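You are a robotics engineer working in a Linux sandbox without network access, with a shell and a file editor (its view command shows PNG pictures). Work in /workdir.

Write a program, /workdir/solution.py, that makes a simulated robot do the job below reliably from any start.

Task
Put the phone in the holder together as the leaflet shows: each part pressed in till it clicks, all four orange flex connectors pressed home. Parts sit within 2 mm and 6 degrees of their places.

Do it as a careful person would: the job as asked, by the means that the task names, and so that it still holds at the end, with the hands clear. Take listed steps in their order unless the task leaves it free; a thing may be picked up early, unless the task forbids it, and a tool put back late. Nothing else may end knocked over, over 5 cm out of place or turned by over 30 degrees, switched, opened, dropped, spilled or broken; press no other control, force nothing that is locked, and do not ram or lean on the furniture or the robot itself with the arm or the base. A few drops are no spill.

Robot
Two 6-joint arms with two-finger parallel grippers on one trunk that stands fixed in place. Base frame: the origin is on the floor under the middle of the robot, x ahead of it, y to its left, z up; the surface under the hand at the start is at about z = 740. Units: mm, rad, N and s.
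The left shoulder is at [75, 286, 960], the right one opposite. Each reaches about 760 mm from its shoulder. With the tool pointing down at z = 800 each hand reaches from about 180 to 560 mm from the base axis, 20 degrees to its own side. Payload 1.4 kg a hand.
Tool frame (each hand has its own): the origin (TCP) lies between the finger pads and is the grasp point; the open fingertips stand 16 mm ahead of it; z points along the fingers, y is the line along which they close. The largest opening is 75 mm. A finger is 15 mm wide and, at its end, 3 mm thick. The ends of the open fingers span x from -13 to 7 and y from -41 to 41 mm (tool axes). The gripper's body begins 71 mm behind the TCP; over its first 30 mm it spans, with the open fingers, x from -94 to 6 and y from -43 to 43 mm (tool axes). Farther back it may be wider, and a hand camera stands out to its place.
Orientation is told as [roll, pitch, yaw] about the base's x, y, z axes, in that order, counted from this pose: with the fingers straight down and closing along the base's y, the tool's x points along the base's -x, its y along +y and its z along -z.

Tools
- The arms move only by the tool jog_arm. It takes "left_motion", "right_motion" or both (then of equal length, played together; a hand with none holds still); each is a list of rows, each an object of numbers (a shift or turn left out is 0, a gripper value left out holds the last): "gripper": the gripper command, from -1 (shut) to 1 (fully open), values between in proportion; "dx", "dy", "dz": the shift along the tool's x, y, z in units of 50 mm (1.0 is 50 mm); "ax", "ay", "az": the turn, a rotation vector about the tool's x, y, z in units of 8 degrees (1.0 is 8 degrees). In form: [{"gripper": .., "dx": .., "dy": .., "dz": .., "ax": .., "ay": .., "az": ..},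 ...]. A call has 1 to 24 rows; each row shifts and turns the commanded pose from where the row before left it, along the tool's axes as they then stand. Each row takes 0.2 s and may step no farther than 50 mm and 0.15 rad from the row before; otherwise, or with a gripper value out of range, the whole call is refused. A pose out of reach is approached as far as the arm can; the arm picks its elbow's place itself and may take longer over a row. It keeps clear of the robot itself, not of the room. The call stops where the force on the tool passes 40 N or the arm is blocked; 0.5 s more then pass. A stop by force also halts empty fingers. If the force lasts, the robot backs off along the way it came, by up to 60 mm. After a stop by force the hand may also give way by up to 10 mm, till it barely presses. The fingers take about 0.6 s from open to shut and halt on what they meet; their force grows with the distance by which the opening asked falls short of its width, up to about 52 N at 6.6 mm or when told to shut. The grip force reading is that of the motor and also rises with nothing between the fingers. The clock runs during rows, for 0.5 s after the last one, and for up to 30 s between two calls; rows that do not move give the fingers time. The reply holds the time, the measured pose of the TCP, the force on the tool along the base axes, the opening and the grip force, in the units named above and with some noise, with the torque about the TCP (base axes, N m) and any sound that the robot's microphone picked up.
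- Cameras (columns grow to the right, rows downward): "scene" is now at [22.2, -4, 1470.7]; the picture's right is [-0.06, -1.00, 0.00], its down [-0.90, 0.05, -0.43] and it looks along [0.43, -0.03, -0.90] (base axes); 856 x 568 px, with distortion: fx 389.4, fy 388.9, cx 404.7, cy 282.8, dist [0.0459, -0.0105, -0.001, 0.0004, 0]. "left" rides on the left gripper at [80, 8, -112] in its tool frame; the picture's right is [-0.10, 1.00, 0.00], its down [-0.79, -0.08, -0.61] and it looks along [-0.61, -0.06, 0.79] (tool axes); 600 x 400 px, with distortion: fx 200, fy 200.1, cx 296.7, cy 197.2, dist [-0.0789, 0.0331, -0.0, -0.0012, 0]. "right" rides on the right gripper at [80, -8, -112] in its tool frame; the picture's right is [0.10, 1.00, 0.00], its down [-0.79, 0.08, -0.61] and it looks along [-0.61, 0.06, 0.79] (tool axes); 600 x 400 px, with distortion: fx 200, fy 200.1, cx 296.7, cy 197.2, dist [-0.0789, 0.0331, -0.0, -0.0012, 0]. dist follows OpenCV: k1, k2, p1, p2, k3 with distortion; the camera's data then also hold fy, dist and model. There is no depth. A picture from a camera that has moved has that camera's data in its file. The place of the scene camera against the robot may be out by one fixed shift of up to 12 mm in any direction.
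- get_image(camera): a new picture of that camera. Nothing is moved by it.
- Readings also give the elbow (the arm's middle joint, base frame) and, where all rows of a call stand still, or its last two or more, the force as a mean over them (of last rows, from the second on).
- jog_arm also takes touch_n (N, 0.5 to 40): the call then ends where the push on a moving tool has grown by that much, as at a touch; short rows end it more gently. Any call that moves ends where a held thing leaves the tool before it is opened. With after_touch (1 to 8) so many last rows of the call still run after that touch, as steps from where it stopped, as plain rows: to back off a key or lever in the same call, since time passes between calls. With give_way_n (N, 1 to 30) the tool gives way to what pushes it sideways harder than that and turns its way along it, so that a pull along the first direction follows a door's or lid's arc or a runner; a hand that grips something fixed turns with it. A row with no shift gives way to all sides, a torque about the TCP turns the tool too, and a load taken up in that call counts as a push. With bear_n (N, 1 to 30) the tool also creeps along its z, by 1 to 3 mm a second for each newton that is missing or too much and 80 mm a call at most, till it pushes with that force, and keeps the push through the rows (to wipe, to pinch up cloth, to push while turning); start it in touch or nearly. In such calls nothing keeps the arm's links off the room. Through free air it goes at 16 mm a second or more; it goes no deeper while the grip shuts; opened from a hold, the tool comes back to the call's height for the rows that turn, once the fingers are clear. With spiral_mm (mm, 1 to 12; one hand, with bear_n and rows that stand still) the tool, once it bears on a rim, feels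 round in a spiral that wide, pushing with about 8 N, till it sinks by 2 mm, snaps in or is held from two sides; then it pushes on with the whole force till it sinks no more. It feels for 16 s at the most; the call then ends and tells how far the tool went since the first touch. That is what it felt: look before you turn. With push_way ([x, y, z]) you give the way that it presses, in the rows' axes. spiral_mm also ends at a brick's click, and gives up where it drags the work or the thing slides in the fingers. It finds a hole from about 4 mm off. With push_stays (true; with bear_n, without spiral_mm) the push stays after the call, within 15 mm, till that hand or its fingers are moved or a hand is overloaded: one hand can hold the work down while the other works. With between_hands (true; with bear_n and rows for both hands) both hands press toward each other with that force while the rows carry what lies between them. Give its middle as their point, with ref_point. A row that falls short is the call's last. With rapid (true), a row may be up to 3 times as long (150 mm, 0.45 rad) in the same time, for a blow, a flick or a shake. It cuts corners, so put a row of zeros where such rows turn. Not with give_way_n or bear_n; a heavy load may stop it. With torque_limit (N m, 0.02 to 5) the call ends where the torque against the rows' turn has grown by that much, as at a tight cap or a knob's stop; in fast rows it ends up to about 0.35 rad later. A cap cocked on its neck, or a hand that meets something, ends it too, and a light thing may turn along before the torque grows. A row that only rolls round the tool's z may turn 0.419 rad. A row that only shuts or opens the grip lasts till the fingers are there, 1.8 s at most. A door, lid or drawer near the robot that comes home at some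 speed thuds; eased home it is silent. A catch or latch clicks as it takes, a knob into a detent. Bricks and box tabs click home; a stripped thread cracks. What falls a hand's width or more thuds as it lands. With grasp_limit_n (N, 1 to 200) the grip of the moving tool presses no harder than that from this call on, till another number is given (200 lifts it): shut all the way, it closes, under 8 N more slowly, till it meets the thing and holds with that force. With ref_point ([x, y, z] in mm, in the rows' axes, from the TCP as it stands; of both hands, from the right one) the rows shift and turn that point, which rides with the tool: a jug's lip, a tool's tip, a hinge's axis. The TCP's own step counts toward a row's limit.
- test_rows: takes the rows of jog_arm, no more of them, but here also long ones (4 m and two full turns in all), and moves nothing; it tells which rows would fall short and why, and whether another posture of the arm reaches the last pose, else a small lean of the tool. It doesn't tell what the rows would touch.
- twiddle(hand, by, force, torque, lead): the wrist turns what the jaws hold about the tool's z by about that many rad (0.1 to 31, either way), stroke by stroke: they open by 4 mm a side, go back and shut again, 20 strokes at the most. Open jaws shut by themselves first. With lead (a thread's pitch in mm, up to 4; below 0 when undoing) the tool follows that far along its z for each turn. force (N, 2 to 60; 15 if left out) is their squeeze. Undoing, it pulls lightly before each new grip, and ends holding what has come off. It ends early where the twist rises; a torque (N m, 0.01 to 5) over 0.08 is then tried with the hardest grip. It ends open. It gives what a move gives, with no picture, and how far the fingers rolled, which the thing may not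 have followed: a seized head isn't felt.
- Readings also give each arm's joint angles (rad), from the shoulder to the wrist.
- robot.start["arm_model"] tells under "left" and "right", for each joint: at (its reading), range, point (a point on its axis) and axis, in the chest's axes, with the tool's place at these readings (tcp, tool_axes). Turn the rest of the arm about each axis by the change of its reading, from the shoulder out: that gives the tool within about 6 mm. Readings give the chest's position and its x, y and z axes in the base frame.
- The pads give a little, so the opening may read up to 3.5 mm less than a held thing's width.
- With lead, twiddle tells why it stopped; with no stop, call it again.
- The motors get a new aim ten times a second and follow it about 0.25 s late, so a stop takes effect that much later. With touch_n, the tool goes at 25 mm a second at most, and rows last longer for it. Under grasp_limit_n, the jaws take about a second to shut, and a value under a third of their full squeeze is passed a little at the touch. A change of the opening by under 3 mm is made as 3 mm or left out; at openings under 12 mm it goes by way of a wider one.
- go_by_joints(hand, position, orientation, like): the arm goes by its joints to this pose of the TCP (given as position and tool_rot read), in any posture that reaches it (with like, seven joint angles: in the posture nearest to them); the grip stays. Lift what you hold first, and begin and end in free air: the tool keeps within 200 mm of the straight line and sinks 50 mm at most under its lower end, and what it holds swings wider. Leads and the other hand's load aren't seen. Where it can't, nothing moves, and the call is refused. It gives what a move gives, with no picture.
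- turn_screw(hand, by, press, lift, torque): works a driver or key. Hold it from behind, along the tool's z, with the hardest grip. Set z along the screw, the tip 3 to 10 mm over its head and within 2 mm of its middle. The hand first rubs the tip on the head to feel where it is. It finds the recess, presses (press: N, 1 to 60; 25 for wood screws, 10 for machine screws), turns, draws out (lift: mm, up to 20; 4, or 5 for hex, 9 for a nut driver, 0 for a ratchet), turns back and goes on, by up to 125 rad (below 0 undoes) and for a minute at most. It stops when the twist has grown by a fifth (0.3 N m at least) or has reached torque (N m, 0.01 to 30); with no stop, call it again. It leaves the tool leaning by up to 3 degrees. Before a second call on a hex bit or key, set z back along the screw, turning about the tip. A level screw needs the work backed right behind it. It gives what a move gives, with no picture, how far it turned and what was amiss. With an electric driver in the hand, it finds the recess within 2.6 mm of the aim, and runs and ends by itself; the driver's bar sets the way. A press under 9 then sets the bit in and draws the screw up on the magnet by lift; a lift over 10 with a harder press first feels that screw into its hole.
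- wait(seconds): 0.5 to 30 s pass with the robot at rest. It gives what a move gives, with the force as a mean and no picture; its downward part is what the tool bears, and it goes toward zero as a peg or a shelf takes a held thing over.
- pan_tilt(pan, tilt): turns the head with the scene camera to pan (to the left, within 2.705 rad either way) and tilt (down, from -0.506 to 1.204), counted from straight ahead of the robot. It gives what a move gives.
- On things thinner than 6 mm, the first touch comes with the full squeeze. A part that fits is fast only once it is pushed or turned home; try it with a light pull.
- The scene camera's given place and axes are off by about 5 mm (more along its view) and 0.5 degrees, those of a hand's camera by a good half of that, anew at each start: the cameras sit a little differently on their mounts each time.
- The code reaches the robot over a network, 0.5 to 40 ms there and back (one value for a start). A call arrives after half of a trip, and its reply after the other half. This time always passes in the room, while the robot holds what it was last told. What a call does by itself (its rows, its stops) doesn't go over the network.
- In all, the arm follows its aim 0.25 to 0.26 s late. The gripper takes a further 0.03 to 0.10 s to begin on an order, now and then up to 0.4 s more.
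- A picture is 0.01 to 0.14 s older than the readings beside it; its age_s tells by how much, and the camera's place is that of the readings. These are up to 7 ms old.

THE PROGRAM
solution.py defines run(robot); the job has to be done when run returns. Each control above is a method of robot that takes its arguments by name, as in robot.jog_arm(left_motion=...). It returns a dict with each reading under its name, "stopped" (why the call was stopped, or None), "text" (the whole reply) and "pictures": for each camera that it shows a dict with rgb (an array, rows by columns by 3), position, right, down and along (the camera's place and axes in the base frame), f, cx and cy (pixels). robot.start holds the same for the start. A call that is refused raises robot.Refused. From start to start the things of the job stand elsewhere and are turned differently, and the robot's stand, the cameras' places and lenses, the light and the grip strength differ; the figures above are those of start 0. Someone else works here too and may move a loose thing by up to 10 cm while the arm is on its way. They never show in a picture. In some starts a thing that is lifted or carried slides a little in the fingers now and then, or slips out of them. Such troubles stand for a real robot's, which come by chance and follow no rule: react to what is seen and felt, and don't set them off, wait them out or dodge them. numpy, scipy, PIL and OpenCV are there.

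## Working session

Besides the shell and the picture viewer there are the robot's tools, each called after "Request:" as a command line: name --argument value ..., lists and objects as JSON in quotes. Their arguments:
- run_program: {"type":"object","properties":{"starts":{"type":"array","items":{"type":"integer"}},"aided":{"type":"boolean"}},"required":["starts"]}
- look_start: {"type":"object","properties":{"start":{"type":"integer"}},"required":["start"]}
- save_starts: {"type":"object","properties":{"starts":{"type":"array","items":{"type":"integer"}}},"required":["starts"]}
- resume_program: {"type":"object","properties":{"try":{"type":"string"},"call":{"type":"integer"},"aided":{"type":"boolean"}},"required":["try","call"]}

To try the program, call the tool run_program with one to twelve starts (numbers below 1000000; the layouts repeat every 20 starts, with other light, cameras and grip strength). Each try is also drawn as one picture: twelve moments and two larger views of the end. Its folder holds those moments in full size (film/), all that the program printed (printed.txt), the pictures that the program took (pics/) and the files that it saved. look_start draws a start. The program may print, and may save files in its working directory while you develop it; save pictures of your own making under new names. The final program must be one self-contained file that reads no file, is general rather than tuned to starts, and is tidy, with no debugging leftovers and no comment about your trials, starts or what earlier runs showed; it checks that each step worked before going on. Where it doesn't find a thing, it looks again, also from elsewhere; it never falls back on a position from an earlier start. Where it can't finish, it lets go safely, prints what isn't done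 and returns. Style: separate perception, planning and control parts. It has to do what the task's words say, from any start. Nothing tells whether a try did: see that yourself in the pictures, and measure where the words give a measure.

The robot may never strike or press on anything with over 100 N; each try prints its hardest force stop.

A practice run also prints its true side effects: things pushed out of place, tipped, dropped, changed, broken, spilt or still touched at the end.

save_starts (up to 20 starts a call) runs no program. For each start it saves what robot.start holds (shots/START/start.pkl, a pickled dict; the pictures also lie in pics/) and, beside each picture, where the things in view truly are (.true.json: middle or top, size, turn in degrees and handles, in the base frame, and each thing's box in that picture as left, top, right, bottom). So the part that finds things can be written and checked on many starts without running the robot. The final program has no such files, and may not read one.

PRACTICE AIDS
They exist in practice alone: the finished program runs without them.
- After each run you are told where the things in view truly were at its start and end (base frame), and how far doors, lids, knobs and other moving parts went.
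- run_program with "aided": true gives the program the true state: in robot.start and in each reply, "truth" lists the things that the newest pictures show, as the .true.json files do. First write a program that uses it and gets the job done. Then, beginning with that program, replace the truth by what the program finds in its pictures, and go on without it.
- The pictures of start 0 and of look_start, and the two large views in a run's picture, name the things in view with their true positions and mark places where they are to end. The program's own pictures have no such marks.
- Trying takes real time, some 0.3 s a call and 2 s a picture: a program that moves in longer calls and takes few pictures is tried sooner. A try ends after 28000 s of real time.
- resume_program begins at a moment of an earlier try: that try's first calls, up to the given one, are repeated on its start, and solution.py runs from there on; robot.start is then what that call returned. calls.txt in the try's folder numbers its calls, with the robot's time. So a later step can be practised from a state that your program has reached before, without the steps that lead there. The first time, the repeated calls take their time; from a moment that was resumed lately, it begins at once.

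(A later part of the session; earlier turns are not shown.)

```bash
cd /workdir; cat src/a_head.py src/a_model.py src/a_place.py
```

```text
import math
from collections import namedtuple

import cv2
import numpy as np
from scipy.spatial.transform import Rotation

# ---------------------------------------------------------------------------
# What the things look like (mm).  The workplace frame has its origin on the
# table under the middle of the phone; x points away from the robot, y left.
# ---------------------------------------------------------------------------

SIDE_SHADE = 0.6
PIXEL_TRUST = 0.3
PALETTE = dict(
    sheet=(85, 135, 180), line=(103, 153, 196), mat=(85, 175, 145), plate=(170, 164, 165),
    yellow=(215, 170, 45), navy=(58, 62, 88), dark=(58, 55, 55), floor=(182, 173, 167),
    steel=(160, 152, 145), lilac=(190, 140, 215), pale=(170, 160, 180),
    grey=(92, 87, 90), orange=(222, 118, 35), white=(220, 212, 205), black=(36, 34, 34),
    finger=(42, 44, 44), pad=(66, 70, 68), red=(225, 75, 68), blue=(52, 100, 180), ring=(165, 158, 152),
    lens=(24, 22, 26), tin=(215, 205, 198), copper=(215, 130, 75), brass=(185, 150, 55),
    ivory=(225, 212, 185), olive=(120, 95, 38), gold=(190, 145, 55), pcb=(35, 105, 62),
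    coal=(66, 62, 64), ash=(104, 98, 100), tape=(170, 115, 40), body=(175, 165, 160),
    spot=(110, 85, 60), print=(150, 145, 142))


def block(colour, x, y, length, width, z0, z1, radius=0, wall=0):
    """A slab given by its middle and its size."""
    return colour, x - length / 2, x + length / 2, y - width / 2, y + width / 2, z0, z1, radius, wall


def disc(colour, x, y, diameter, z0, z1):
    return block(colour, x, y, diameter, diameter, z0, z1, diameter)


def corners(x, y):
    return [(x, y), (-x, y), (-x, -y), (x, -y)]


def shield(colour, length, width):
    return [block(colour, 0, 0, length, width, 0, 2)] + [
        block("spot", x, y, 1, 1, 2, 2) for x, y in corners(length / 2 - 2, width / 2 - 2)]


def board(colour, length, width, x, y):
    return [block(colour, 0, 0, length, width, 0, BOARD)] + [
        disc(shade, *corner, size, BOARD, BOARD)
        for corner in corners(x, y) for shade, size in (("ivory", 3.6), ("lens", 1.8))]


def fence(x, y, length, width):
    return block("steel", x, y, length + 1.9, width + 1.9, BOARD, BOARD + 1.2, 0, 0.5)


def socket(x, y, length):
    return [block("gold", x, y, length, 2.8, BOARD, BOARD + 1.1),
            block("lens", x, y, length, 0.9, BOARD + 1.1, BOARD + 1.1)]


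MAT, POST, FLOOR, BOARD = 3.0, 10.0, 16.8, 1.2
SHAPES = {
    "light sensor": [block("red", 0, 0, 9, 6, 0, 3), disc("lens", 2, 0, 2.2, 3, 3),
                     disc("lens", -2, 0, 2.2, 3, 3)],
    "selfie camera": [block("dark", 0, 0, 6, 6, 0, 2.6), disc("ring", 0, 0, 5.3, 2.6, 3.3),
                      disc("lens", 0, 0, 3, 3.3, 3.3)],
    "earpiece": [block("body", 0, 0, 13, 6, 0, 3.1), block("grey", 0, 0, 9.2, 3.1, 3.1, 3.1)],
    "logic board": board("pcb", 58, 37, 26.4, 15.9) + [
        fence(21.7, 7.05, 10, 16), fence(0.5, 6, 20, 18), fence(-20.3, 9.9, 12, 12),
        fence(-21.7, -8.45, 8, 8),
        block("gold", -20.3, 9.9, 9.6, 9.6, BOARD, BOARD), block("gold", -21.7, -8.45, 6.7, 6.7, BOARD, BOARD),
        block("dark", 21.5, 9.25, 6.7, 7.8, BOARD, 1.8), block("dark", 20.6, 2.1, 3.5, 3.3, BOARD, 1.8),
        block("dark", 0.5, 8.5, 13.7, 8.8, BOARD, 1.8), block("dark", -1.4, 0.45, 7.6, 3.5, BOARD, 1.8),
        *socket(22, -13.05, 7.6), *socket(4.6, -13.05, 15.6), *socket(-10.1, -13.05, 5.6)],
    "tin shield": shield("tin", 10, 16),
    "copper shield": shield("copper", 20, 18),
    "wide-angle camera": [block("blue", 0, 0, 8, 8, 0, 3.3), disc("dark", 0, 0, 6.4, 3.3, 4.1),
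                          disc("lens", 0, 0, 4.4, 4.1, 4.1)],
    "main camera": [block("body", 0, 0, 12, 12, 0, 3.6), disc("dark", 0, 0, 9.4, 3.6, 4.3),
                    disc("lens", 0, 0, 6, 4.3, 4.3)],
    "port board": board("blue", 26, 27, 10, 11) + [
        fence(0, 0.15, 15, 9), block("dark", 0, 1.5, 10.6, 4.5, BOARD, 1.6),
        block("dark", -1.5, -2.7, 5.7, 2, BOARD, 1.6), *socket(0, 9.1, 9.7),
        block("body", 0, -10.05, 8.2, 6.6, BOARD, 3.6)],
    "brass shield": shield("brass", 15, 9),
    "vibration motor": [disc("ring", 0, 0, 10, 0, 3), disc("grey", 0, 0, 7.2, 3, 3)],
    "earphone jack": [block("ivory", 0, 0, 6, 12, 0, 4)] + [
        block("olive", 0, y, 4.6, 1.1, 4, 4) for y in (-3.4, 0, 3.4)],
    "loudspeaker": [block("dark", 0, 0, 15, 23, 0, 3.6), block("ring", 0, 0, 10.2, 14.6, 3.6, 3.6),
                    block("grey", 0, 0, 5.8, 10, 3.6, 3.6)],
    "pouch battery": [block("dark", 0, 0, 58, 76, 0, 5), block("yellow", 0, 36, 58, 4, 5, 5)],
    "speaker cover": [block("coal", 0, 0, 74, 34, 0, 2)],
    "camera cover": [block("coal", 0, 0, 74, 52, 0, 2)]}

# A finger from its tip up, in tool axes: x and z of its near and far edge, then how far its
# inner face and the outer side of its near and far edge stand off the opening.
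FINGER = np.array([(6, 16.1, -4.5, 16, 0.1, 2.6, 2.6), (5.8, -9.6, -18.9, 1.8, 0.3, 7.7, 6),
                   (5.7, -27.4, -37.7, -20, 1.5, 15, 11), (5.3, -48.5, -60, -40, 2.8, 24.2, 16)])
SHUT_OVERLAP = 2.25
HOLDER = [('plate', -55.1, 55.1, -101.25, 101.25, 3, 13.47), ('yellow', 37.71, 44.74, 51.28, 64.75, 13.47, 18),
 ('yellow', -44.74, -37.71, 51.28, 64.75, 13.47, 18), ('yellow', 37.71, 44.74, -64.75, -51.28, 13.47, 18),
 ('yellow', -44.74, -37.71, -64.75, -51.28, 13.47, 18), ('yellow', -13.78, 13.78, 82.85, 89.89, 13.47, 18),
 ('yellow', -13.78, 13.78, -89.89, -82.85, 13.47, 18), ('navy', -37, 37, -82.15, 82.15, 13.47, 19.51, 9.45, 1.51),
 ('dark', -36.2, 36.2, -81.45, 81.45, 16.79, 16.79, 9.05), ('floor', -30.17, 30.17, -50.28, 70.39, 16.79, 16.79),
 ('pale', -12.27, 11.97, 46.25, 66.16, 16.79, 16.79), ('grey', -27.45, -15.38, 55.3, 67.37, 16.79, 16.79),
 ('dark', 17.29, 27.25, -43.34, 24.94, 16.79, 16.79), ('dark', -27.45, -19.41, -43.34, 24.94, 16.79, 16.79),
 ('lilac', 15.28, 25.24, -14.28, -8.35, 16.79, 16.79), ('lilac', 15.28, 25.24, -40.52, -34.49, 16.79, 16.79),
 ('lilac', -27.45, -17.4, -14.28, -8.35, 16.79, 16.79),
 ('orange', [[12.47, 30.17], [-3.72, 30.17], [-3.72, -19.61], [4.93, -19.61], [12.47, -8.25]], 16.79, 16.79),
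 ('orange', [[4.93, -15.08], [-3.72, -15.08], [-5.13, -22.12], [-5.13, -47.76], [4.93, -47.76]], 16.79, 16.79),
 ('orange', -13.27, -7.24, 11.97, 30.17, 16.79, 16.79), ('white', 0.9, 11.16, 3.82, 13.88, 16.79, 16.79),
 ('steel', 29.76, 30.57, -47.26, 70.39, 16.79, 19.1), ('steel', -30.87, -30.06, -47.26, 70.39, 16.79, 19.1),
 ('steel', -30.17, 30.17, 70.59, 71.29, 16.79, 18.9), ('steel', -30.17, 30.17, 29.76, 32.18, 16.79, 19.41),
 ('steel', -30.17, 30.17, -50.58, -47.46, 16.79, 19.1), ('steel', 32.58, 33.58, -50.78, 60.83, 16.79, 17.09),
 ('steel', 12.57, 27.65, 71.39, 80.14, 16.79, 18, 0, 0.45), ('steel', -4.32, 4.32, 71.39, 80.14, 16.79, 18, 0, 0.45),
 ('steel', -24.74, -13.27, 71.39, 80.14, 16.79, 18, 0, 0.45),
 ('steel', 21.22, 33.48, -64.55, -52.08, 16.79, 18.1, 6.13, 0.5),
 ('steel', 17.19, 25.94, -79.33, -65.16, 16.79, 18.1, 0, 0.5),
 ('steel', -33.08, -15.89, -77.32, -51.88, 16.79, 18.1, 0, 0.45), ('black', 13.47, 14.48, -80.44, -52.59, 16.79, 17.7),
 ('black', -14.48, -13.47, -80.44, -52.59, 16.79, 17.7)]
MATS = [('mat', -144.39, 94.72, 125.18, 323.77, 0, 3), ('mat', -144.39, 94.72, -323.77, -125.18, 0, 3)]
POSTS = [(-114.8, 274.9, 5, 6.3, 4.2), (-114.8, 215.3, -6.5, 9.2, 4.4), (-114.7, 155.1, 8, 4.3, 4.3), (-61.9, 157.9, 7, 14.1, 12.8), (-62.04, 225.03, -7.5, 7.1, 11.3), (-62.04, 289.79, 9.7, 8.4, 8.4), (-12.2, 224.6, -5, 5.7, 5.7), (45.3, 173, -5, 40.6, 26), (47.26, 275.51, -1, 52, 36), (-112.11, -165.91, 11, 18, 19), (-111.91, -229.66, -7.5, 10.6, 5.9), (-112.11, -288.58, 0, 7, 7), (-55.1, -166.81, -6.5, 10.3, 16.2), (-55, -239.61, 8.1, 4.9, 8.1), (42.23, -184.01, 3, 40, 53), (42.23, -288.58, -4, 52, 24)]
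GRID = ([block("line", -10.2 + 50 * k, 0, 0.8, 690, 0, 0) for k in range(-3, 4)]
        + [block("line", 0, -10.4 + 50 * k, 330, 0.8, 0, 0) for k in range(-6, 8)])
WORKPLACE = (-160, 115, -335, 335)
LEVER = np.array([1, 1, 1, 150, 150, 150])
TABLE = 740.0
```

```bash
cd /workdir; cat src/b_render.py
```

```text
# ---------------------------------------------------------------------------
# Geometry
# ---------------------------------------------------------------------------

def rotation(vector):
    """Rotation matrix of a rotation vector."""
    return cv2.Rodrigues(np.asarray(vector, float))[0]


def rotation_vector(matrix):
    return Rotation.from_matrix(matrix).as_rotvec()


def pose(position=(0, 0, 0), axes=np.eye(3)):
    """4 x 4 transform from a position and a matrix whose columns are the axes."""
    result = np.eye(4)
    result[:3, :3], result[:3, 3] = axes, position
    return result


def flat_pose(x, y, z, yaw=0.0):
    return pose((x, y, z), rotation((0, 0, yaw)))


def inverse(transform):
    return pose(-transform[:3, :3].T @ transform[:3, 3], transform[:3, :3].T)


def apply(transform, points):
    return np.asarray(points, float) @ transform[:3, :3].T + transform[:3, 3]


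def nudged(transform, twist):
    """The pose shifted by twist[:3] and turned by twist[3:] about its origin (outer axes)."""
    return pose(transform[:3, 3] + twist[:3], rotation(twist[3:]) @ transform[:3, :3])


def twist_between(start, end):
    """The twist that nudges the pose start into the pose end."""
    return np.r_[end[:3, 3] - start[:3, 3], rotation_vector(end[:3, :3] @ start[:3, :3].T)]


def yaw_of(transform):
    return math.atan2(transform[1, 0] - transform[0, 1], transform[0, 0] + transform[1, 1])


def tilt_of(transform):
    return math.acos(min(1.0, transform[2, 2]))


def wrapped(angle, period=2 * math.pi):
    return (angle + period / 2) % period - period / 2


def unit(vector):
    return np.asarray(vector, float) / (np.linalg.norm(vector) + 1e-12)


def outline(x0, x1, y0, y1, radius=0.0):
    """Counter-clockwise corners of a rectangle, rounded by radius."""
    if not radius:
        return np.array([(x1, y1), (x0, y1), (x0, y0), (x1, y0)], float)
    radius = min(max(radius, 0.01), (x1 - x0) / 2, (y1 - y0) / 2)
    angles = (np.arange(4) + 0.5) * math.pi / 8
    centres = outline(x0 + radius, x1 - radius, y0 + radius, y1 - radius)
    return np.concatenate([
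        centre + radius * np.c_[np.cos(angles + k * math.pi / 2), np.sin(angles + k * math.pi / 2)]
        for k, centre in enumerate(centres)])


# ---------------------------------------------------------------------------
# Perception: drawing the models as a camera would see them
# ---------------------------------------------------------------------------

class Mesh:
    """Coloured quadrilaterals, built from slabs.

    A slab is (colour, x0, x1, y0, y1, z0, z1[, corner radius[, wall]]), or
    (colour, corners, z0, z1) for any convex outline.  A wall makes it a fence.
    """

    def __init__(self, slabs):
        quads, colours = [], []
        for colour, *size in slabs:
            top = np.array(PALETTE[colour] if isinstance(colour, str) else colour, float)
            for quad, is_side in self._faces(size):
                quads.append(quad)
                colours.append(top * SIDE_SHADE if is_side else top)
        self.quads = np.array(quads, float)
        self.colours = np.array(colours)
        diagonals = self.quads[:, 2:] - self.quads[:, :2]
        self.normals = np.cross(diagonals[:, 0], diagonals[:, 1])
        self.levels = self.quads[:, :, 2].mean(1)

    @staticmethod
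    def _faces(size):
        hole = None
        if len(size) == 3:
            rim, z0, z1 = np.array(size[0], float), size[1], size[2]
        else:
            x0, x1, y0, y1, z0, z1, radius, wall = (*size, 0, 0)[:8]
            rim = outline(x0, x1, y0, y1, radius)
            if wall:
                hole = outline(x0 + wall, x1 - wall, y0 + wall, y1 - wall,
                               max(radius - wall, 0.01) if radius else 0)
        count = len(rim)
        heights = np.linspace(z0, z1, math.ceil((z1 - z0) / 1.5) + 1) if z1 > z0 else []
        for loop in [rim] if hole is None else [rim, hole[::-1]]:
            for a, b in zip(loop, np.roll(loop, -1, 0)):
                for low, high in zip(heights, heights[1:]):
                    yield [(*a, low), (*b, low), (*b, high), (*a, high)], True
        if hole is None:
            for k in range(1, count - 1, 2):
                fan = (0, k, k + 1, min(k + 2, count - 1))
                yield [(*rim[i], z1) for i in fan], False
                if z1 > z0:
                    yield [(*rim[i], z0) for i in fan[::-1]], False
        else:
            for k in range(count):
                yield [(*p, z1) for p in (rim[k - 1], rim[k], hole[k], hole[k - 1])], False


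Body = namedtuple("Body", "mesh pose")


def clip_near(quad, near=15.0):
    """The piece of a polygon (camera axes) that lies in front of the camera."""
    kept = []
    for a, b in zip(quad, np.roll(quad, -1, 0)):
        if a[2] >= near:
            kept.append(a)
        if (a[2] >= near) != (b[2] >= near):
            kept.append(a + (b - a) * (near - a[2]) / (b[2] - a[2]))
    return np.array(kept)


def draw(lens, camera, window, bodies, marked=(), overlay=(), fine=4):
    """Picture of the bodies in a window (left, top, right, bottom) of an ideal camera.

    Faces are painted from the lowest up, then the overlay (colour, points in camera
    axes).  The fourth channel tells how much of each pixel the marked bodies cover.
    """
    left, top, right, bottom = window
    canvas = np.empty(((bottom - top) * fine, (right - left) * fine, 4), np.uint8)
    cv2.rectangle(canvas, (0, 0), canvas.shape[1::-1], (*PALETTE["sheet"], 0), -1)
    quads, colours, levels = [np.zeros((0, 4, 3))], [np.zeros((0, 4))], [np.zeros(0)]
    for body, mark in [(b, 0) for b in bodies] + [(b, 255) for b in marked]:
        mesh = body.mesh
        to_body = inverse(body.pose) @ camera
        facing = np.einsum("ij,ij->i", mesh.normals, to_body[:3, 3] - mesh.quads[:, 0]) > 0
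        quads.append((mesh.quads[facing] - to_body[:3, 3]) @ to_body[:3, :3])
        colours.append(np.c_[mesh.colours[facing], np.full(facing.sum(), mark)])
        leaning = 20.0 * (body.pose[2, 2] < 0.995)
        levels.append(mesh.levels[facing] * np.sign(to_body[2, 3]) + body.pose[2, 3] + leaning)
    quads, colours, levels = map(np.concatenate, (quads, colours, levels))

    def to_canvas(points):
        pixels = (lens.project(points) - (left - 0.5, top - 0.5)) * fine - 0.5
        return np.rint(pixels * 16).astype(np.int32)

    ahead = quads[:, :, 2] >= 15.0
    whole = ahead.all(1)
    corners = to_canvas(np.where(whole[:, None, None], quads, 1.0))
    inside = ((corners.max(1) >= 0) & (corners.min(1) <= np.array(canvas.shape[1::-1]) * 16)).all(1)
    shown = np.flatnonzero(np.where(whole, inside, ahead.any(1)))
    colours = colours.tolist()
    for k in shown[np.argsort(levels[shown].round(3), kind="stable")]:
        polygon = corners[k] if whole[k] else to_canvas(clip_near(quads[k]))
        cv2.fillConvexPoly(canvas, polygon, colours[k], cv2.LINE_8, 4)
    for colour, points in overlay:
        cv2.fillConvexPoly(canvas, cv2.convexHull(to_canvas(points)), (*PALETTE[colour], 0), cv2.LINE_8, 4)
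    small = cv2.resize(canvas, (right - left, bottom - top), interpolation=cv2.INTER_AREA)
    return small.astype(np.float32)


class Lens:
    """An ideal pinhole camera; blur is the width of its edges in pixels."""

    def __init__(self, f, centre, size, blur):
        self.f, self.centre, self.size, self.blur = f, np.array(centre, float), size, blur

    def reduced(self, factor):
        size = (self.size[0] // factor, self.size[1] // factor)
        return Lens(self.f / factor, (self.centre + 0.5) / factor - 0.5, size, max(self.blur / factor, 0.3))

    def project(self, points):
        return points[..., :2] / np.maximum(points[..., 2:], 1e-3) * self.f + self.centre

    def rays(self, pixels):
        plane = (np.asarray(pixels, float) - self.centre) / self.f
        return np.concatenate([plane, np.ones_like(plane[..., :1])], -1)

    def window(self, points, margin):
        """Window round points (camera axes), or None where they are out of view."""
        if (points[:, 2] < 20).any():
            return None
        pixels = self.project(points)
        low = np.maximum(np.floor(pixels.min(0) - margin), 0)
        high = np.minimum(np.ceil(pixels.max(0) + margin), self.size)
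        return tuple(int(v) for v in (*low, *high)) if (high - low > 7).all() else None


def straighten(picture, rows=None, blur=0.8):
    """The top rows of a picture without distortion: its lens, its pixels and which are valid."""
    height, width = picture["rgb"].shape[:2]
    lens = Lens(float(picture["f"]), (picture["cx"], picture["cy"]), (width, rows or height), blur)
    ideal = np.array([[lens.f, 0, lens.centre[0]], [0, lens.f, lens.centre[1]], [0, 0, 1]])
    real = ideal.copy()
    real[1, 1] = picture.get("fy", lens.f)
    across, down = cv2.initUndistortRectifyMap(
        real, np.array(picture.get("dist", np.zeros(5)), float), None, ideal, lens.size, cv2.CV_32FC1)
    image = cv2.remap(np.float32(picture["rgb"]), across, down, cv2.INTER_CUBIC,
                      borderMode=cv2.BORDER_REPLICATE)
    return lens, image, np.float32((across > 1) & (across < width - 2) & (down > 1) & (down < height - 2))


def camera_of(picture):
    """The pose that the robot gives for a picture's camera, in its base frame."""
    u, _, v = np.linalg.svd(np.array([picture["right"], picture["down"], picture["along"]], float).T)
    return pose(picture["position"], u @ v)


def finger_faces(opening, mount):
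    """The fingers as an overlay for a camera mounted at that pose in the tool frame."""
    faces, to_camera = [], inverse(mount)
    camera_side = math.copysign(1, mount[1, 3])
    for side in (-camera_side, camera_side):
        rings = np.array([[(xn, inner, zn), (xf, inner, zf), (xf, far, zf), (xn, near, zn)]
                          for xn, zn, xf, zf, inner, near, far in FINGER])
        rings[..., 1] = side * (rings[..., 1] + opening / 2)
        rings = apply(to_camera, rings)
        faces += [("finger", rings[k:k + 2].reshape(-1, 3)) for k in range(len(rings) - 1)]
        if side * mount[1, 3] < opening / 2:
            faces += [("pad", rings[k:k + 2, :2].reshape(-1, 3)) for k in range(len(rings) - 1)]
    return faces


def smooth(image, sigma):
    return cv2.GaussianBlur(image, (0, 0), sigma, borderType=cv2.BORDER_REPLICATE)


def crop(image, window):
    return image[window[1]:window[3], window[0]:window[2]]


def compare(seen, drawn, usable, span):
    """Match a drawing to a picture, letting brightness and contrast vary over span pixels.

    Returns the residual, the local contrast factor and a robust weight.
    """
    weight = usable[..., None]
    total = smooth(usable, span)[..., None] + 1e-4
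    seen = seen - smooth(seen * weight, span) / total
    drawn = drawn - smooth(drawn * weight, span) / total
    channels = np.ones((1, 3), np.float32)
    shared = smooth(cv2.transform(seen * drawn, channels) * usable, span)
    own = smooth(cv2.transform(drawn * drawn, channels) * usable, span)
    contrast = np.clip((shared + 30.0) / (own + 30.0), 0.0, 2.5)
    residual = seen - contrast[..., None] * drawn
    misfit = smooth(cv2.transform(residual * residual, channels) * usable, 0.5 * span)
    return residual, contrast, usable / (misfit + 40.0)
```

```bash
cd /workdir; cat src/c_align.py src/d_arm.py
```

```text
class View:
    """A straightened picture with its camera's pose in the workplace frame."""

    def __init__(self, lens, image, valid, camera, fingers=()):
        self.lens, self.image, self.valid, self.camera, self.fingers = lens, image, valid, camera, fingers
        self.whole = (0, 0, *lens.size)

    def reduced(self, factor):
        lens = self.lens.reduced(factor)
        rows, columns = lens.size[1] * factor, lens.size[0] * factor
        image, valid = (cv2.resize(layer[:rows, :columns], lens.size, interpolation=cv2.INTER_AREA)
                        for layer in (self.image, self.valid))
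        return View(lens, image, np.float32(valid > 0.99), self.camera, self.fingers)

    def pixels(self, points):
        return self.lens.project(apply(inverse(self.camera), points))

    def on_plane(self, pixels, plane):
        """Where the rays through pixels meet the xy plane of the pose plane."""
        rays = self.lens.rays(pixels) @ self.camera[:3, :3].T
        normal, eye = plane[:3, 2], self.camera[:3, 3]
        slope = rays @ normal
        reach = (plane[:3, 3] - eye) @ normal / np.where(np.abs(slope) < 0.05, -0.05, slope)
        return eye + rays * np.clip(reach, 20.0, 1500.0)[..., None]

    def window(self, points, margin):
        return self.lens.window(apply(inverse(self.camera), points), margin)

    def clear_of_fingers(self, margin):
        """Mask of the valid pixels that lie at least margin pixels off the fingers."""
        clear = np.ones(self.valid.shape, np.uint8)
        for _, points in self.fingers:
            cv2.fillConvexPoly(clear, cv2.convexHull(np.int32(self.lens.project(points) * 16)), 0, cv2.LINE_8, 4)
        return self.valid * cv2.erode(clear, np.ones((2 * margin + 1,) * 2, np.uint8))

    def over(self, x0, x1, y0, y1):
        """Mask of the pixels that look at this rectangle of the table."""
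        width, height = self.lens.size
        spots = self.on_plane(np.dstack(np.meshgrid(np.arange(width), np.arange(height))), pose())
        x, y, z = np.moveaxis(spots, -1, 0)
        return np.float32((x > x0) & (x < x1) & (y > y0) & (y < y1) & (np.abs(z) < 1))

    def seen(self, window, soften=0.0):
        return smooth(crop(self.image, window), soften) if soften else crop(self.image, window)

    def drawn(self, window, bodies, marked=(), soften=0.0):
        """What a window should show, and the marked bodies' share of each of its pixels."""
        drawing = draw(self.lens, self.camera, window, bodies, marked, self.fingers)
        drawing = smooth(drawing, math.hypot(self.lens.blur, soften))
        return np.ascontiguousarray(drawing[..., :3]), drawing[..., 3] / 255


def camera_pull(view, bodies, usable, soften, span, cell):
    """Normal equations for the twist of the camera that makes the drawing match the picture."""
    drawn = view.drawn(view.whole, bodies, soften=soften)[0]
    residual, contrast, weight = compare(view.seen(view.whole, soften), drawn, usable, span)
    across = cv2.Scharr(drawn, -1, 1, 0, scale=1 / 32)
    down = cv2.Scharr(drawn, -1, 0, 1, scale=1 / 32)
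    channels = np.ones((1, 3), np.float32)
    rows, columns = usable.shape[0] // cell, usable.shape[1] // cell

    def pooled(a, b, factor):
        product = (cv2.transform(a * b, channels) * factor)[:rows * cell, :columns * cell]
        return cv2.resize(product, (columns, rows), interpolation=cv2.INTER_AREA).ravel()

    once = weight * contrast * (cell * cell * PIXEL_TRUST)
    twice = once * contrast
    uu, uv, vv = pooled(across, across, twice), pooled(across, down, twice), pooled(down, down, twice)
    ru, rv = pooled(across, residual, once), pooled(down, residual, once)
    cells = np.flatnonzero(uu + vv > 1e-4)
    pixels = np.c_[cells % columns, cells // columns] * cell + (cell - 1) / 2
    arms = view.on_plane(pixels, pose((0, 0, POST))) - view.camera[:3, 3]
    axes = view.camera[:3, :3]
    local = arms @ axes
    flows = []
    for k in (0, 1):
        shift = (axes[:, k] - np.outer(local[:, k] / local[:, 2], axes[:, 2])) * view.lens.f / local[:, 2:]
        flows.append(np.c_[shift, np.cross(arms, shift)])
    ju, jv = flows
    mixed = (ju.T * uv[cells]) @ jv
    matrix = (ju.T * uu[cells]) @ ju + mixed + mixed.T + (jv.T * vv[cells]) @ jv
    return matrix, ju.T @ ru[cells] + jv.T @ rv[cells]


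def track(view, bodies, doubt, factors):
    """Move the view's camera till the bodies are drawn where the picture shows them.

    doubt is the covariance of the camera's pose beforehand, factors the reductions of the
    picture to work through.  Returns the information matrix that the picture gives.
    """
    start, stiffness = view.camera, np.linalg.inv(doubt)
    for factor in factors:
        small = view.reduced(factor)
        usable = small.clear_of_fingers(2 if factor == 1 else 1) * small.over(*WORKPLACE)
        for _ in range(4 if factor == 1 else 6):
            matrix, force = camera_pull(small, bodies, usable, 0.9 * (factor > 1), 4, max(4 // factor, 1))
            step = np.linalg.solve(matrix + stiffness, force - stiffness @ twist_between(start, small.camera))
            view.camera = small.camera = nudged(small.camera, step)
            if np.linalg.norm(step * LEVER) < 0.12 * factor ** 1.5:
                break
    return matrix


def fit(residuals, start, steps, spread, rounds=5, centre=None):
    """Gauss-Newton fit of a few numbers to pictures.

    residuals(values) lists, for each picture, (seen, drawn, usable, span).  The values are
    expected within spread of centre.  Returns the values and their covariance.
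    """
    values, steps = np.array(start, float), np.asarray(steps, float)
    centre = values.copy() if centre is None else centre
    stiffness = np.diag(np.asarray(spread, float) ** -2.0)
    for _ in range(rounds):
        matrix, force = stiffness.copy(), stiffness @ (centre - values)
        shifted = [[residuals(values + sign * step) for sign in (1, -1)] for step in np.diag(steps)]
        for k, (seen, drawn, usable, span) in enumerate(residuals(values)):
            residual, contrast, weight = compare(seen, drawn, usable, span)
            root = np.sqrt(weight * PIXEL_TRUST)[..., None]
            slopes = np.array([((plus[k][1] - minus[k][1]) * (root * contrast[..., None])).ravel()
                               for plus, minus in shifted]) / (2 * steps[:, None])
            matrix += slopes @ slopes.T
            force += slopes @ (residual * root).ravel()
        change = np.linalg.solve(matrix, force)
        values += change / max(1.0, np.abs(change / steps).max() / 5)
        if np.abs(change / steps).max() < 0.1:
            break
    return values, np.linalg.inv(matrix)
# ---------------------------------------------------------------------------
# Control: one arm
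# ---------------------------------------------------------------------------

TOOL_DOWN = np.diag([-1.0, 1.0, -1.0])
MOVING_JOINTS = [0, 1, 3, 4, 5, 6]
FRICTION_BAND = np.array([2.5, 4.5, 4.0, 9.0, 8.5, 9.5]) / 1000
TIP = 16.0


class Kinematics:
    """The arm's chain of joints, as the robot describes it, in the base frame."""

    def __init__(self, model, chest):
        self.zero = np.array(model["at"], float)[MOVING_JOINTS]
        self.limits = np.array(model["range"], float)[MOVING_JOINTS].T
        self.points = apply(chest, model["point"])[MOVING_JOINTS]
        self.axes = np.array([unit(chest[:3, :3] @ model["axis"][k]) for k in MOVING_JOINTS])
        u, _, v = np.linalg.svd(np.array(model["tool_axes"], float).T)
        self.tool = chest @ pose(model["tcp"], u @ v)

    def forward(self, joints):
        """The tool's pose and its Jacobian."""
        link, axes, points = np.eye(4), [], []
        for axis, point, angle in zip(self.axes, self.points, joints - self.zero):
            axes.append(link[:3, :3] @ axis)
            points.append(apply(link, point))
            turn = rotation(axis * angle)
            link = link @ pose(point - turn @ point, turn)
        tool, axes = link @ self.tool, np.array(axes)
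        return tool, np.vstack([np.cross(axes, tool[:3, 3] - points).T, axes.T])

    def solve(self, goal, joints, forward=None):
        """Joint angles near the given ones that reach goal, and by how much they miss it."""
        for _ in range(40):
            tool, jacobian = (forward or self.forward)(joints)
            miss = twist_between(tool, goal) * LEVER
            if np.linalg.norm(miss) < 0.005:
                break
            jacobian = jacobian * LEVER[:, None]
            step = np.linalg.solve(jacobian.T @ jacobian + 9 * np.eye(6), jacobian.T @ miss)
            joints = np.clip(joints + step / max(1.0, np.abs(step).max() / 0.4), *self.limits)
        return joints, np.linalg.norm(miss)


class Calibration:
    """Where the tool truly is in the workplace at given joint readings; learnt from each look.

    A Kalman filter over the joints' play, offsets, sag and scale, and the arm's foot.
    """

    SPREAD = np.r_[[0.003] * 6, [0.04] * 6, [0.04] * 6, [0.015] * 6, [25] * 3, [0.02] * 3]
    MIDDLE = np.array([0, 0.6, 1.8, 0.6, 1.57, 0])

    def __init__(self, kinematics, workplace):
        self.kinematics, self.to_workplace = kinematics, inverse(workplace)
        self.state, self.covariance = np.zeros(len(self.SPREAD)), np.diag(self.SPREAD ** 2)
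        self.last_joints = self.MIDDLE

    def _terms(self, joints):
        tool, jacobian = self.kinematics.forward(joints)
        to_weight = tool[:3, :3] @ (-30, 0, -130)
        load = (jacobian[2] + np.cross(jacobian[3:].T, to_weight)[:, 2]) / 300
        play = np.exp(-np.abs(joints - self.last_joints) / 0.15)
        return np.hstack([np.diag(term) for term in (play, np.ones(6), load, joints - self.MIDDLE)])

    def forward(self, joints):
        """The tool's true pose and its Jacobian, in the workplace frame."""
        tool, jacobian = self.kinematics.forward(joints + self._terms(joints) @ self.state[:24])
        foot = pose(self.state[24:27], rotation(self.state[27:])) @ self.to_workplace
        return foot @ tool, np.kron(np.eye(2), foot[:3, :3]) @ jacobian

    def expect(self, joints, mount):
        """The camera's expected pose, the covariance of that, and its slope by the state."""
        kept = np.r_[np.diag(self._terms(joints)), np.ones(24)]
        self.state, self.last_joints = self.state * kept, joints
        self.covariance = self.covariance * np.outer(kept, kept) + np.diag((1 - kept ** 2) * self.SPREAD ** 2)
        self.covariance[:6, :6] += np.eye(6) * 0.001 ** 2
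        tool, jacobian = self.forward(joints)
        camera = tool @ mount
        by_joint = jacobian.copy()
        by_joint[:3] += np.cross(jacobian[3:].T, camera[:3, 3] - tool[:3, 3]).T
        by_foot = np.eye(6)
        by_foot[:3, 3:] = np.cross(np.eye(3), camera[:3, 3] - self.state[24:27]).T
        slope = np.hstack([by_joint @ self._terms(joints), by_foot])
        return camera, slope @ self.covariance @ slope.T, slope

    def learn(self, slope, surprise, noise):
        gain = self.covariance @ slope.T @ np.linalg.inv(slope @ self.covariance @ slope.T + noise)
        self.state = self.state + gain @ surprise
        self.covariance = self.covariance - gain @ slope @ self.covariance
        self.covariance = (self.covariance + self.covariance.T) / 2


class Arm:
    """Moves one arm by true poses in the workplace frame."""

    def __init__(self, robot, side):
        self.robot, self.side = robot, side
        start = robot.start
        chest = pose(start["chest position"], np.array(start["chest axes"], float).T)
        self.kinematics = Kinematics(start["arm_model"][side], chest)
        self.calibration = Calibration(self.kinematics, pose((0, 0, TABLE)))
        self.take_reading(start)
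        self.command = self.joints
        self.mount = self.given_mount = inverse(self.read_pose) @ camera_of(start["pictures"][side])
        self.blur = 0.8

    def take_reading(self, reply):
        self.reply = reply
        axes = Rotation.from_euler("xyz", reply[self.side + "_tool_rot"]).as_matrix() @ TOOL_DOWN
        self.read_pose = pose(reply[self.side + "_position"], axes)
        guess = np.array(reply[self.side + "_joint angles"], float)[MOVING_JOINTS]
        self.joints = self.kinematics.solve(self.read_pose, guess)[0]
        self.opening = float(reply[self.side + "_gripper_width"])
        self.force = np.array(reply[self.side + "_force"], float)

    @property
    def tool(self):
        return self.calibration.forward(self.joints)[0]

    def joints_for(self, goal):
        return self.kinematics.solve(goal, self.joints, self.calibration.forward)

    def rows_through(self, waypoints, stride=40.0):
        """Rows that take the commanded pose straight through these joint angles in turn."""
        rows, here = [], self.kinematics.forward(self.command)[0]
        for joints in waypoints:
            start, there = here, self.kinematics.forward(joints)[0]
            twist = twist_between(start, there)
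            count = max(1, math.ceil(np.linalg.norm(twist[:3]) / stride), math.ceil(np.linalg.norm(twist[3:]) / 0.14))
            for k in range(count):
                step = inverse(here) @ nudged(start, twist * (k + 1) / count)
                values = np.r_[step[:3, 3] / 50, np.degrees(rotation_vector(step[:3, :3])) / 8]
                rows.append(dict(zip(("dx", "dy", "dz", "ax", "ay", "az"), map(float, values))))
                here = here @ step
        return rows

    def play(self, rows, **options):
        for first in range(0, len(rows), 24):
            self.take_reading(self.robot.jog_arm(**{self.side + "_motion": rows[first:first + 24]}, **options))
            if self.reply["stopped"]:
                break
        return self.reply["stopped"]

    def run(self, waypoints, stride=40.0, rest=1, opening=None, **options):
        """Command these joint angles in turn; returns why the robot stopped early, if it did."""
        rows = self.rows_through(waypoints, stride) + [{}] * rest
        if opening is not None:
            rows[0] = dict(rows[0], gripper=float(np.clip(opening / 37.5 - 1, -1, 1)))
        stopped = self.play(rows, **options)
        self.command = self.joints if stopped else waypoints[-1]
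        return stopped

    def move(self, *goals, **options):
        """Go straight through true poses, leading each joint by its friction at the end."""
        waypoints = [self.joints]
        for goal in goals:
            joints, miss = self.joints_for(goal)
            if miss > 1.0:
                raise OutOfReach(f"the {self.side} arm cannot reach {goal[:3, 3].round()}")
            waypoints.append(joints)
        travel = waypoints[-1] - waypoints[-2]
        waypoints[-1] = waypoints[-1] + 0.6 * FRICTION_BAND * np.clip(travel / FRICTION_BAND, -1, 1)
        return self.run(waypoints[1:], **options)

    def grip(self, opening, **options):
        return self.play([{"gripper": float(np.clip(opening / 37.5 - 1, -1, 1))}], **options)


class OutOfReach(Exception):
    pass


def tool_pose(tip, yaw=0.0, lean=0.0):
    """The tool with the middle of its fingertips at tip, turned by yaw, leaning ahead by lean."""
    axes = rotation((0, 0, yaw)) @ rotation((0, -lean, 0)) @ TOOL_DOWN
    return pose(np.asarray(tip, float) - TIP * axes[:, 2], axes)


def tip_of(tool):
    return apply(tool, (0, 0, TIP))
```

```bash
cd /workdir; cat src/e_world.py dev/xbase.py dev/e8.py dev/lib.py dev/s1.py
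```

```text
# ---------------------------------------------------------------------------
# Perception: the workplace as known so far
# ---------------------------------------------------------------------------

USABLE_ROWS = 224
FLAPS = {"display connector": (4.4, 30.7, 19.5, 0, 16), "fingerprint connector": (-10.1, 30.7, 19.5, 0, 6),
         "port connector": (-0.2, -48.8, 20.2, math.pi, 10)}


class Part:
    def __init__(self, name):
        self.name, self.mesh = name, Mesh(SHAPES[name])
        low, high = self.mesh.quads.min((0, 1)), self.mesh.quads.max((0, 1))
        self.size = high - low
        self.box = np.array([(x, y, z) for x, y in corners(*high[:2]) for z in (low[2], high[2])])
        self.pose = None


class World:
    def __init__(self):
        posts = [("mat", apply(flat_pose(x, y, 0, math.radians(turn)), np.c_[corners(a / 2, b / 2), [0] * 4])[:, :2],
                  MAT, POST) for x, y, turn, a, b in POSTS]
        self.fixed = Body(Mesh(HOLDER + MATS + GRID + posts), pose())
        self.parts = {name: Part(name) for name in SHAPES}
        self.flaps = {name: math.radians(120) for name in FLAPS}
        self.flap_meshes = {name: Mesh([("orange", -w / 2, w / 2, 0, 11.3, -0.3, -0.1),
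                                        ("black", 1 - w / 2, w / 2 - 1, 6.8, 8.2, -1.3, -0.3)])
                            for name, (*_, w) in FLAPS.items()}

    def bodies(self, without=None):
        flaps = [Body(self.flap_meshes[name], flat_pose(*FLAPS[name][:4]) @ pose(axes=rotation((angle, 0, 0))))
                 for name, angle in self.flaps.items()]
        return [self.fixed] + flaps + [Body(part.mesh, part.pose) for part in self.parts.values()
                                       if part.pose is not None and part is not without]


def snapshot(arm):
    """A view from the hand's camera, at the pose that the arm's calibration expects."""
    picture = arm.robot.get_image(camera=arm.side)["pictures"][arm.side]
    arm.read_pose = camera_of(picture) @ inverse(arm.given_mount)
    arm.joints = arm.kinematics.solve(arm.read_pose, arm.joints)[0]
    view = View(*straighten(picture, USABLE_ROWS, arm.blur), arm.tool @ arm.mount,
                finger_faces(arm.opening or -SHUT_OVERLAP, arm.mount))
    view.opening = arm.opening or -SHUT_OVERLAP
    return view


def look(arm, world, view=None):
    """Take a picture, find the camera's true pose in it, and teach that to the arm."""
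    view = view or snapshot(arm)
    expected, doubt, slope = arm.calibration.expect(arm.joints, arm.mount)
    rough = np.sqrt(np.diag(doubt)[:3].max()) > 4
    information = track(view, world.bodies(), 4 * doubt, (8, 4, 2, 1) if rough else (4, 2, 1))
    noise = 2 * np.linalg.inv(information + np.diag(LEVER ** 2) * 1e-4) + np.diag((0.03 / LEVER) ** 2)
    view.surprise = twist_between(expected, view.camera)
    arm.calibration.learn(slope, view.surprise, noise)
    return view


def fit_mount(arm, views, bodies):
    """Find how the camera sits on the hand, and its blur, from the fingers in these views."""
    window = (176, 152, 424, 212)
    for soften, rounds in ((3.0, 4), (1.2, 3), (0.0, 5)):
        def residuals(twist):
            for view in views:
                view.fingers = finger_faces(view.opening, nudged(arm.given_mount, twist))
                yield view.seen(window, soften), view.drawn(window, bodies, soften=soften)[0], crop(view.valid, window), 5 + 2 * soften
        twist = fit(lambda twist: list(residuals(twist)), twist_between(arm.given_mount, arm.mount),
                    (0.4 + soften / 3) / LEVER, np.r_[[2.5] * 3, [0.004] * 3], rounds, np.zeros(6))[0]
        arm.mount = nudged(arm.given_mount, twist)

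    def misfit(blur):
        for view in views:
            view.lens.blur = blur
        return sum((compare(*pair)[0] ** 2).sum() for pair in residuals(twist))
    arm.blur = min(np.arange(0.4, 2.0, 0.1), key=misfit)


FLAT = np.eye(6)[[0, 1, 5]]


def fit_part(world, part, views, basis=FLAT, spread=(2, 2, 0.1), softenings=(1.5, 0.0)):
    """Refine a part's pose along the twists in basis (its own axes); returns their covariance."""
    start, others = part.pose, world.bodies(part)
    reach = np.linalg.norm(part.size) / 2
    steps = 0.3 / (np.linalg.norm(basis[:, :3], axis=1) + reach * np.linalg.norm(basis[:, 3:], axis=1))
    values = np.zeros(len(basis))

    def posed(values):
        return start @ nudged(pose(), values @ basis)

    for soften in softenings:
        frames = []
        for view in views:
            window = view.window(apply(posed(values), part.box), 6 + 2 * soften)
            if window:
                frames.append((view, window, view.seen(window, soften)))

        def residuals(values):
            return [(seen, view.drawn(window, others, [Body(part.mesh, posed(values))], soften)[0],
                     crop(view.valid, window), 4 + 2 * soften) for view, window, seen in frames]
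        values, covariance = fit(residuals, values, steps * (1 + soften), spread, 5, np.zeros(len(basis)))
    part.pose = posed(values)
    return covariance
import pickle
LOG=[]; PICS=[]
def f1(a,n=1): return np.round(np.asarray(a,float),n).tolist()
class Spy:
    """dev wrapper: records calls"""
    def __init__(s,r): s.r=r; s.start=r.start; s.Refused=r.Refused; s.truth={t['name']:t for t in r.start.get('truth',[])}
    def __getattr__(s,n):
        def call(**kw):
            out=getattr(s.r,n)(**kw)
            for t in out.get('truth') or []: s.truth[t['name']]=t
            LOG.append((n,kw,{k:v for k,v in out.items() if k!='pictures'}))
            if n=='get_image': s.pic=out['pictures'][kw['camera']]
            else:
                extra=[l for l in out['text'].split('\n') if not l.startswith(('clock','left_','right_','chest','head','truth','left joints','right joints'))]
                if extra: print('   >>',' | '.join(extra)[:400])
            return out
        return call
def setup6(robot,origin,sides=('left',)):
    W=World(); A={s:Arm(robot,s) for s in('left','right')}
    for s,a in A.items():
        a.calibration=Calibration(a.kinematics,pose((*origin,TABLE)))
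        a.move(tool_pose((300-origin[0],(330 if s=='left' else -330)-origin[1],200)))
    for s in sides:
        a=A[s]; sg=1 if s=='left' else -1
        a.move(tool_pose((-60,40*sg,120)),rest=2); v=snapshot(a); fit_mount(a,[v],[]); v.camera=a.tool@a.mount; look(a,W,v); print('first',f1(v.surprise*LEVER))
        a.move(tool_pose((-135,20*sg,60)),rest=2,opening=75); v1=look(a,W); a.grip(16); a.play([{}]); v2=look(a,W)
        fit_mount(a,[v1,v2],W.bodies()); print('mount',f1(twist_between(a.given_mount,a.mount)*LEVER,2),a.blur)
        if s!=sides[-1]: a.move(tool_pose((-100,250*sg,150)))
    return W,A
def see(a,W,tag,held=None):
    v=snapshot(a)
    if held: held[0].pose=a.tool@held[1]
    look(a,W,v)
    if held: held[0].pose=a.tool@held[1]
    PICS.append(dict(tag=tag,side=a.side,pic=a.robot.pic,camera=v.camera,mount=a.mount,opening=v.opening,blur=a.blur,joints=a.joints,parts={n:p.pose for n,p in W.parts.items()},truth=dict(a.robot.truth)))
    return v
def truth_pose(robot,name,origin):
    t=robot.truth[name]; return flat_pose(t['centre'][0]-origin[0],t['centre'][1]-origin[1],t['foot_top_z'][0]-740,math.radians(t['yaw']+90))
def settle(a,goal,tol=0.3,n=8):
    for k in range(n):
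        e=twist_between(a.tool,goal); et=tip_of(goal)-tip_of(a.tool)
        if np.linalg.norm(et)<tol and np.abs(e[3:]).max()<0.015: break
        J=a.calibration.forward(a.joints)[1]; J[:3]+=np.cross(J[3:].T,TIP*a.tool[:3,2]).T
        dq=np.linalg.solve(J,np.r_[et,e[3:]])
        if np.abs(e[3:]).max()<0.015: dq=np.r_[np.linalg.solve(J[:3,:3],et),0,0,0]
        lead=a.command-a.joints
        want=np.where(np.abs(dq)>0.0004,np.sign(dq)*np.maximum(FRICTION_BAND*0.5,np.sign(dq)*lead)+dq,lead*0.5)
        a.run([a.joints+want],rest=0)
    print('   settle',k,f1(tip_of(goal)-tip_of(a.tool),2),f1(twist_between(a.tool,goal)[3:]*1000,0))
def state(a,tag): print(tag,'tip',f1(tip_of(a.tool),2),'F',f1(a.force),'w',a.opening,a.reply[a.side+'_gripper_force'])
def desc(p): return f1(p[:3,3],2),round(math.degrees(yaw_of(p)),1)
def run(robot):
    robot=Spy(robot); O=(376,150)
    try:
        W,A=setup6(robot,O); a=A['left']
            if n in robot.truth: p.pose=truth_pose(robot,n,O)
        for name,seat,off in (('light sensor',(-19,75.75),(0,0)),('selfie camera',(0,75.75),(1.0,0)),('earpiece',(20.1,75.75),(0,-1.2))):
            p=W.parts[name]; w=p.size[1]; print('=====',name)
            def over(P,h): return tool_pose(apply(P,(0,0,h)),yaw_of(P))
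            a.move(over(p.pose,50),over(p.pose,15),opening=w+8,rest=2)
            v=see(a,W,'pre'); fit_part(W,p,[v]); print('part',desc(p.pose),'truth',desc(truth_pose(robot,name,O)))
            a.move(over(p.pose,1.4),stride=10); settle(a,over(p.pose,1.4))
            v=see(a,W,'at'); fit_part(W,p,[v]); print('part',desc(p.pose)); state(a,'at')
            a.grip(0,grasp_limit_n=15); a.play([{}]); state(a,'shut')
            v=see(a,W,'shut'); fit_part(W,p,[v]); hold=inverse(a.tool)@p.pose; print('part',desc(p.pose),'hold',f1(hold[:3,3],2))
            S=flat_pose(seat[0]+off[0],seat[1]+off[1],FLOOR)
            up=lambda P,h: pose((0,0,h))@P@inverse(hold)
            a.move(up(p.pose,45),up(S,30),up(S,8),rest=2); state(a,'above')
            v=see(a,W,'above',(p,hold)); fit_part(W,p,[v],np.eye(6)[:2],(1,1)); hold=inverse(a.tool)@p.pose; print('part',desc(p.pose),'hold',f1(hold[:3,3],2))
            a.move(up(S,3),stride=5); settle(a,up(S,3))
            v=see(a,W,'near',(p,hold)); print('part',desc(p.pose),'surprise',f1(v.surprise*LEVER,2)); state(a,'near')
            for k in range(9):
                a.run([a.command+np.linalg.solve(a.calibration.forward(a.joints)[1],[0,0,-1.0-0.25*k,0,0,0])],rest=0); state(a,'down')
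            v=see(a,W,'down',(p,hold)); fit_part(W,p,[v],np.eye(6)[:2],(1,1)); print('part',desc(p.pose),'surprise',f1(v.surprise*LEVER,2)); state(a,'down')
            a.move(pose((0,0,0.3))@a.tool); a.grip(w+3.5); state(a,'open')
            a.move(pose((0,0,15))@a.tool,stride=10); a.grip(30); a.play([{}])
            v=see(a,W,'after'); p.pose=flat_pose(*p.pose[:2,3],FLOOR,0); fit_part(W,p,[v]); print('part',desc(p.pose),'seat',seat,robot.truth[name])
            a.grip(0); a.move(over(p.pose,p.size[2]+2)); settle(a,over(p.pose,p.size[2]+2),0.5)
            for k in range(10):
                a.run([a.command+np.linalg.solve(a.calibration.forward(a.joints)[1],[0,0,-1.5,0,0,0])],rest=0); state(a,'press')
            v=see(a,W,'press'); state(a,'press')
            a.move(pose((0,0,15))@a.tool,stride=10,opening=30); a.play([{}])
            v=see(a,W,'after'); fit_part(W,p,[v]); print('part',desc(p.pose),'seat',seat,robot.truth[name])
            a.move(pose((0,0,25))@a.tool)
    finally:
        pickle.dump((LOG,PICS),open('log.pkl','wb'))
import sys,pickle,time,glob,json,os
sys.path.insert(0,'/workdir/dev')
SRC=['a_head','a_model','a_place','b_render','c_align','d_arm']
for _f in SRC+sorted(os.path.basename(p)[:-3] for p in glob.glob('/workdir/src/[e-z]_*.py')):
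    exec(compile(open(f'/workdir/src/{_f}.py').read(),f'/workdir/src/{_f}.py','exec'))
np.set_printoptions(linewidth=200,suppress=True)
def show(ims,path='/tmp/a.png',s=2,cols=1):
    H=max(p.shape[0] for p in ims); W=max(p.shape[1] for p in ims)
    ims=[np.pad(p,((0,H+1-p.shape[0]),(0,W+1-p.shape[1]),(0,0))) for p in ims]
    ims+=[ims[0]*0]*(-len(ims)%cols)
    im=np.vstack([np.hstack(ims[i:i+cols]) for i in range(0,len(ims),cols)])
    cv2.imwrite(path,cv2.resize(np.uint8(np.clip(im,0,255))[...,::-1],None,fx=s,fy=s,interpolation=cv2.INTER_CUBIC))
def rnd(x,n=1):
    if isinstance(x,(list,tuple,np.ndarray)): return [rnd(a,n) for a in x]
    return x if isinstance(x,str) else (round(float(x),n) if round(float(x),n)%1 else int(round(float(x))))
def loadrun(r): return pickle.load(open(glob.glob(f'/workdir/runs/{r}*/log.pkl')[0],'rb'))
def view_of(P):
    v=View(*straighten(P['pic'],USABLE_ROWS,P['blur']),P['camera'],finger_faces(P['opening'],P['mount'])); v.opening=P['opening']; return v
def world_of(P):
    W=World()
    for n,p in P['parts'].items(): W.parts[n].pose=p
    return W
from lib import *
LOG,PICS=loadrun(sys.argv[1]); ims=[]
a,b=int(sys.argv[2]),int(sys.argv[3]); h=int(sys.argv[4]) if len(sys.argv)>4 else 28
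for P in PICS[a:b]:
    v=view_of(P); W=world_of(P); win=(298-h,165-h,298+h,165+h)
    ims.append(np.vstack([v.seen(win),v.drawn(win,W.bodies())[0]]))
print([P['tag'] for P in PICS[a:b]])
show(ims,s=1500/9/(2*h),cols=9)
```

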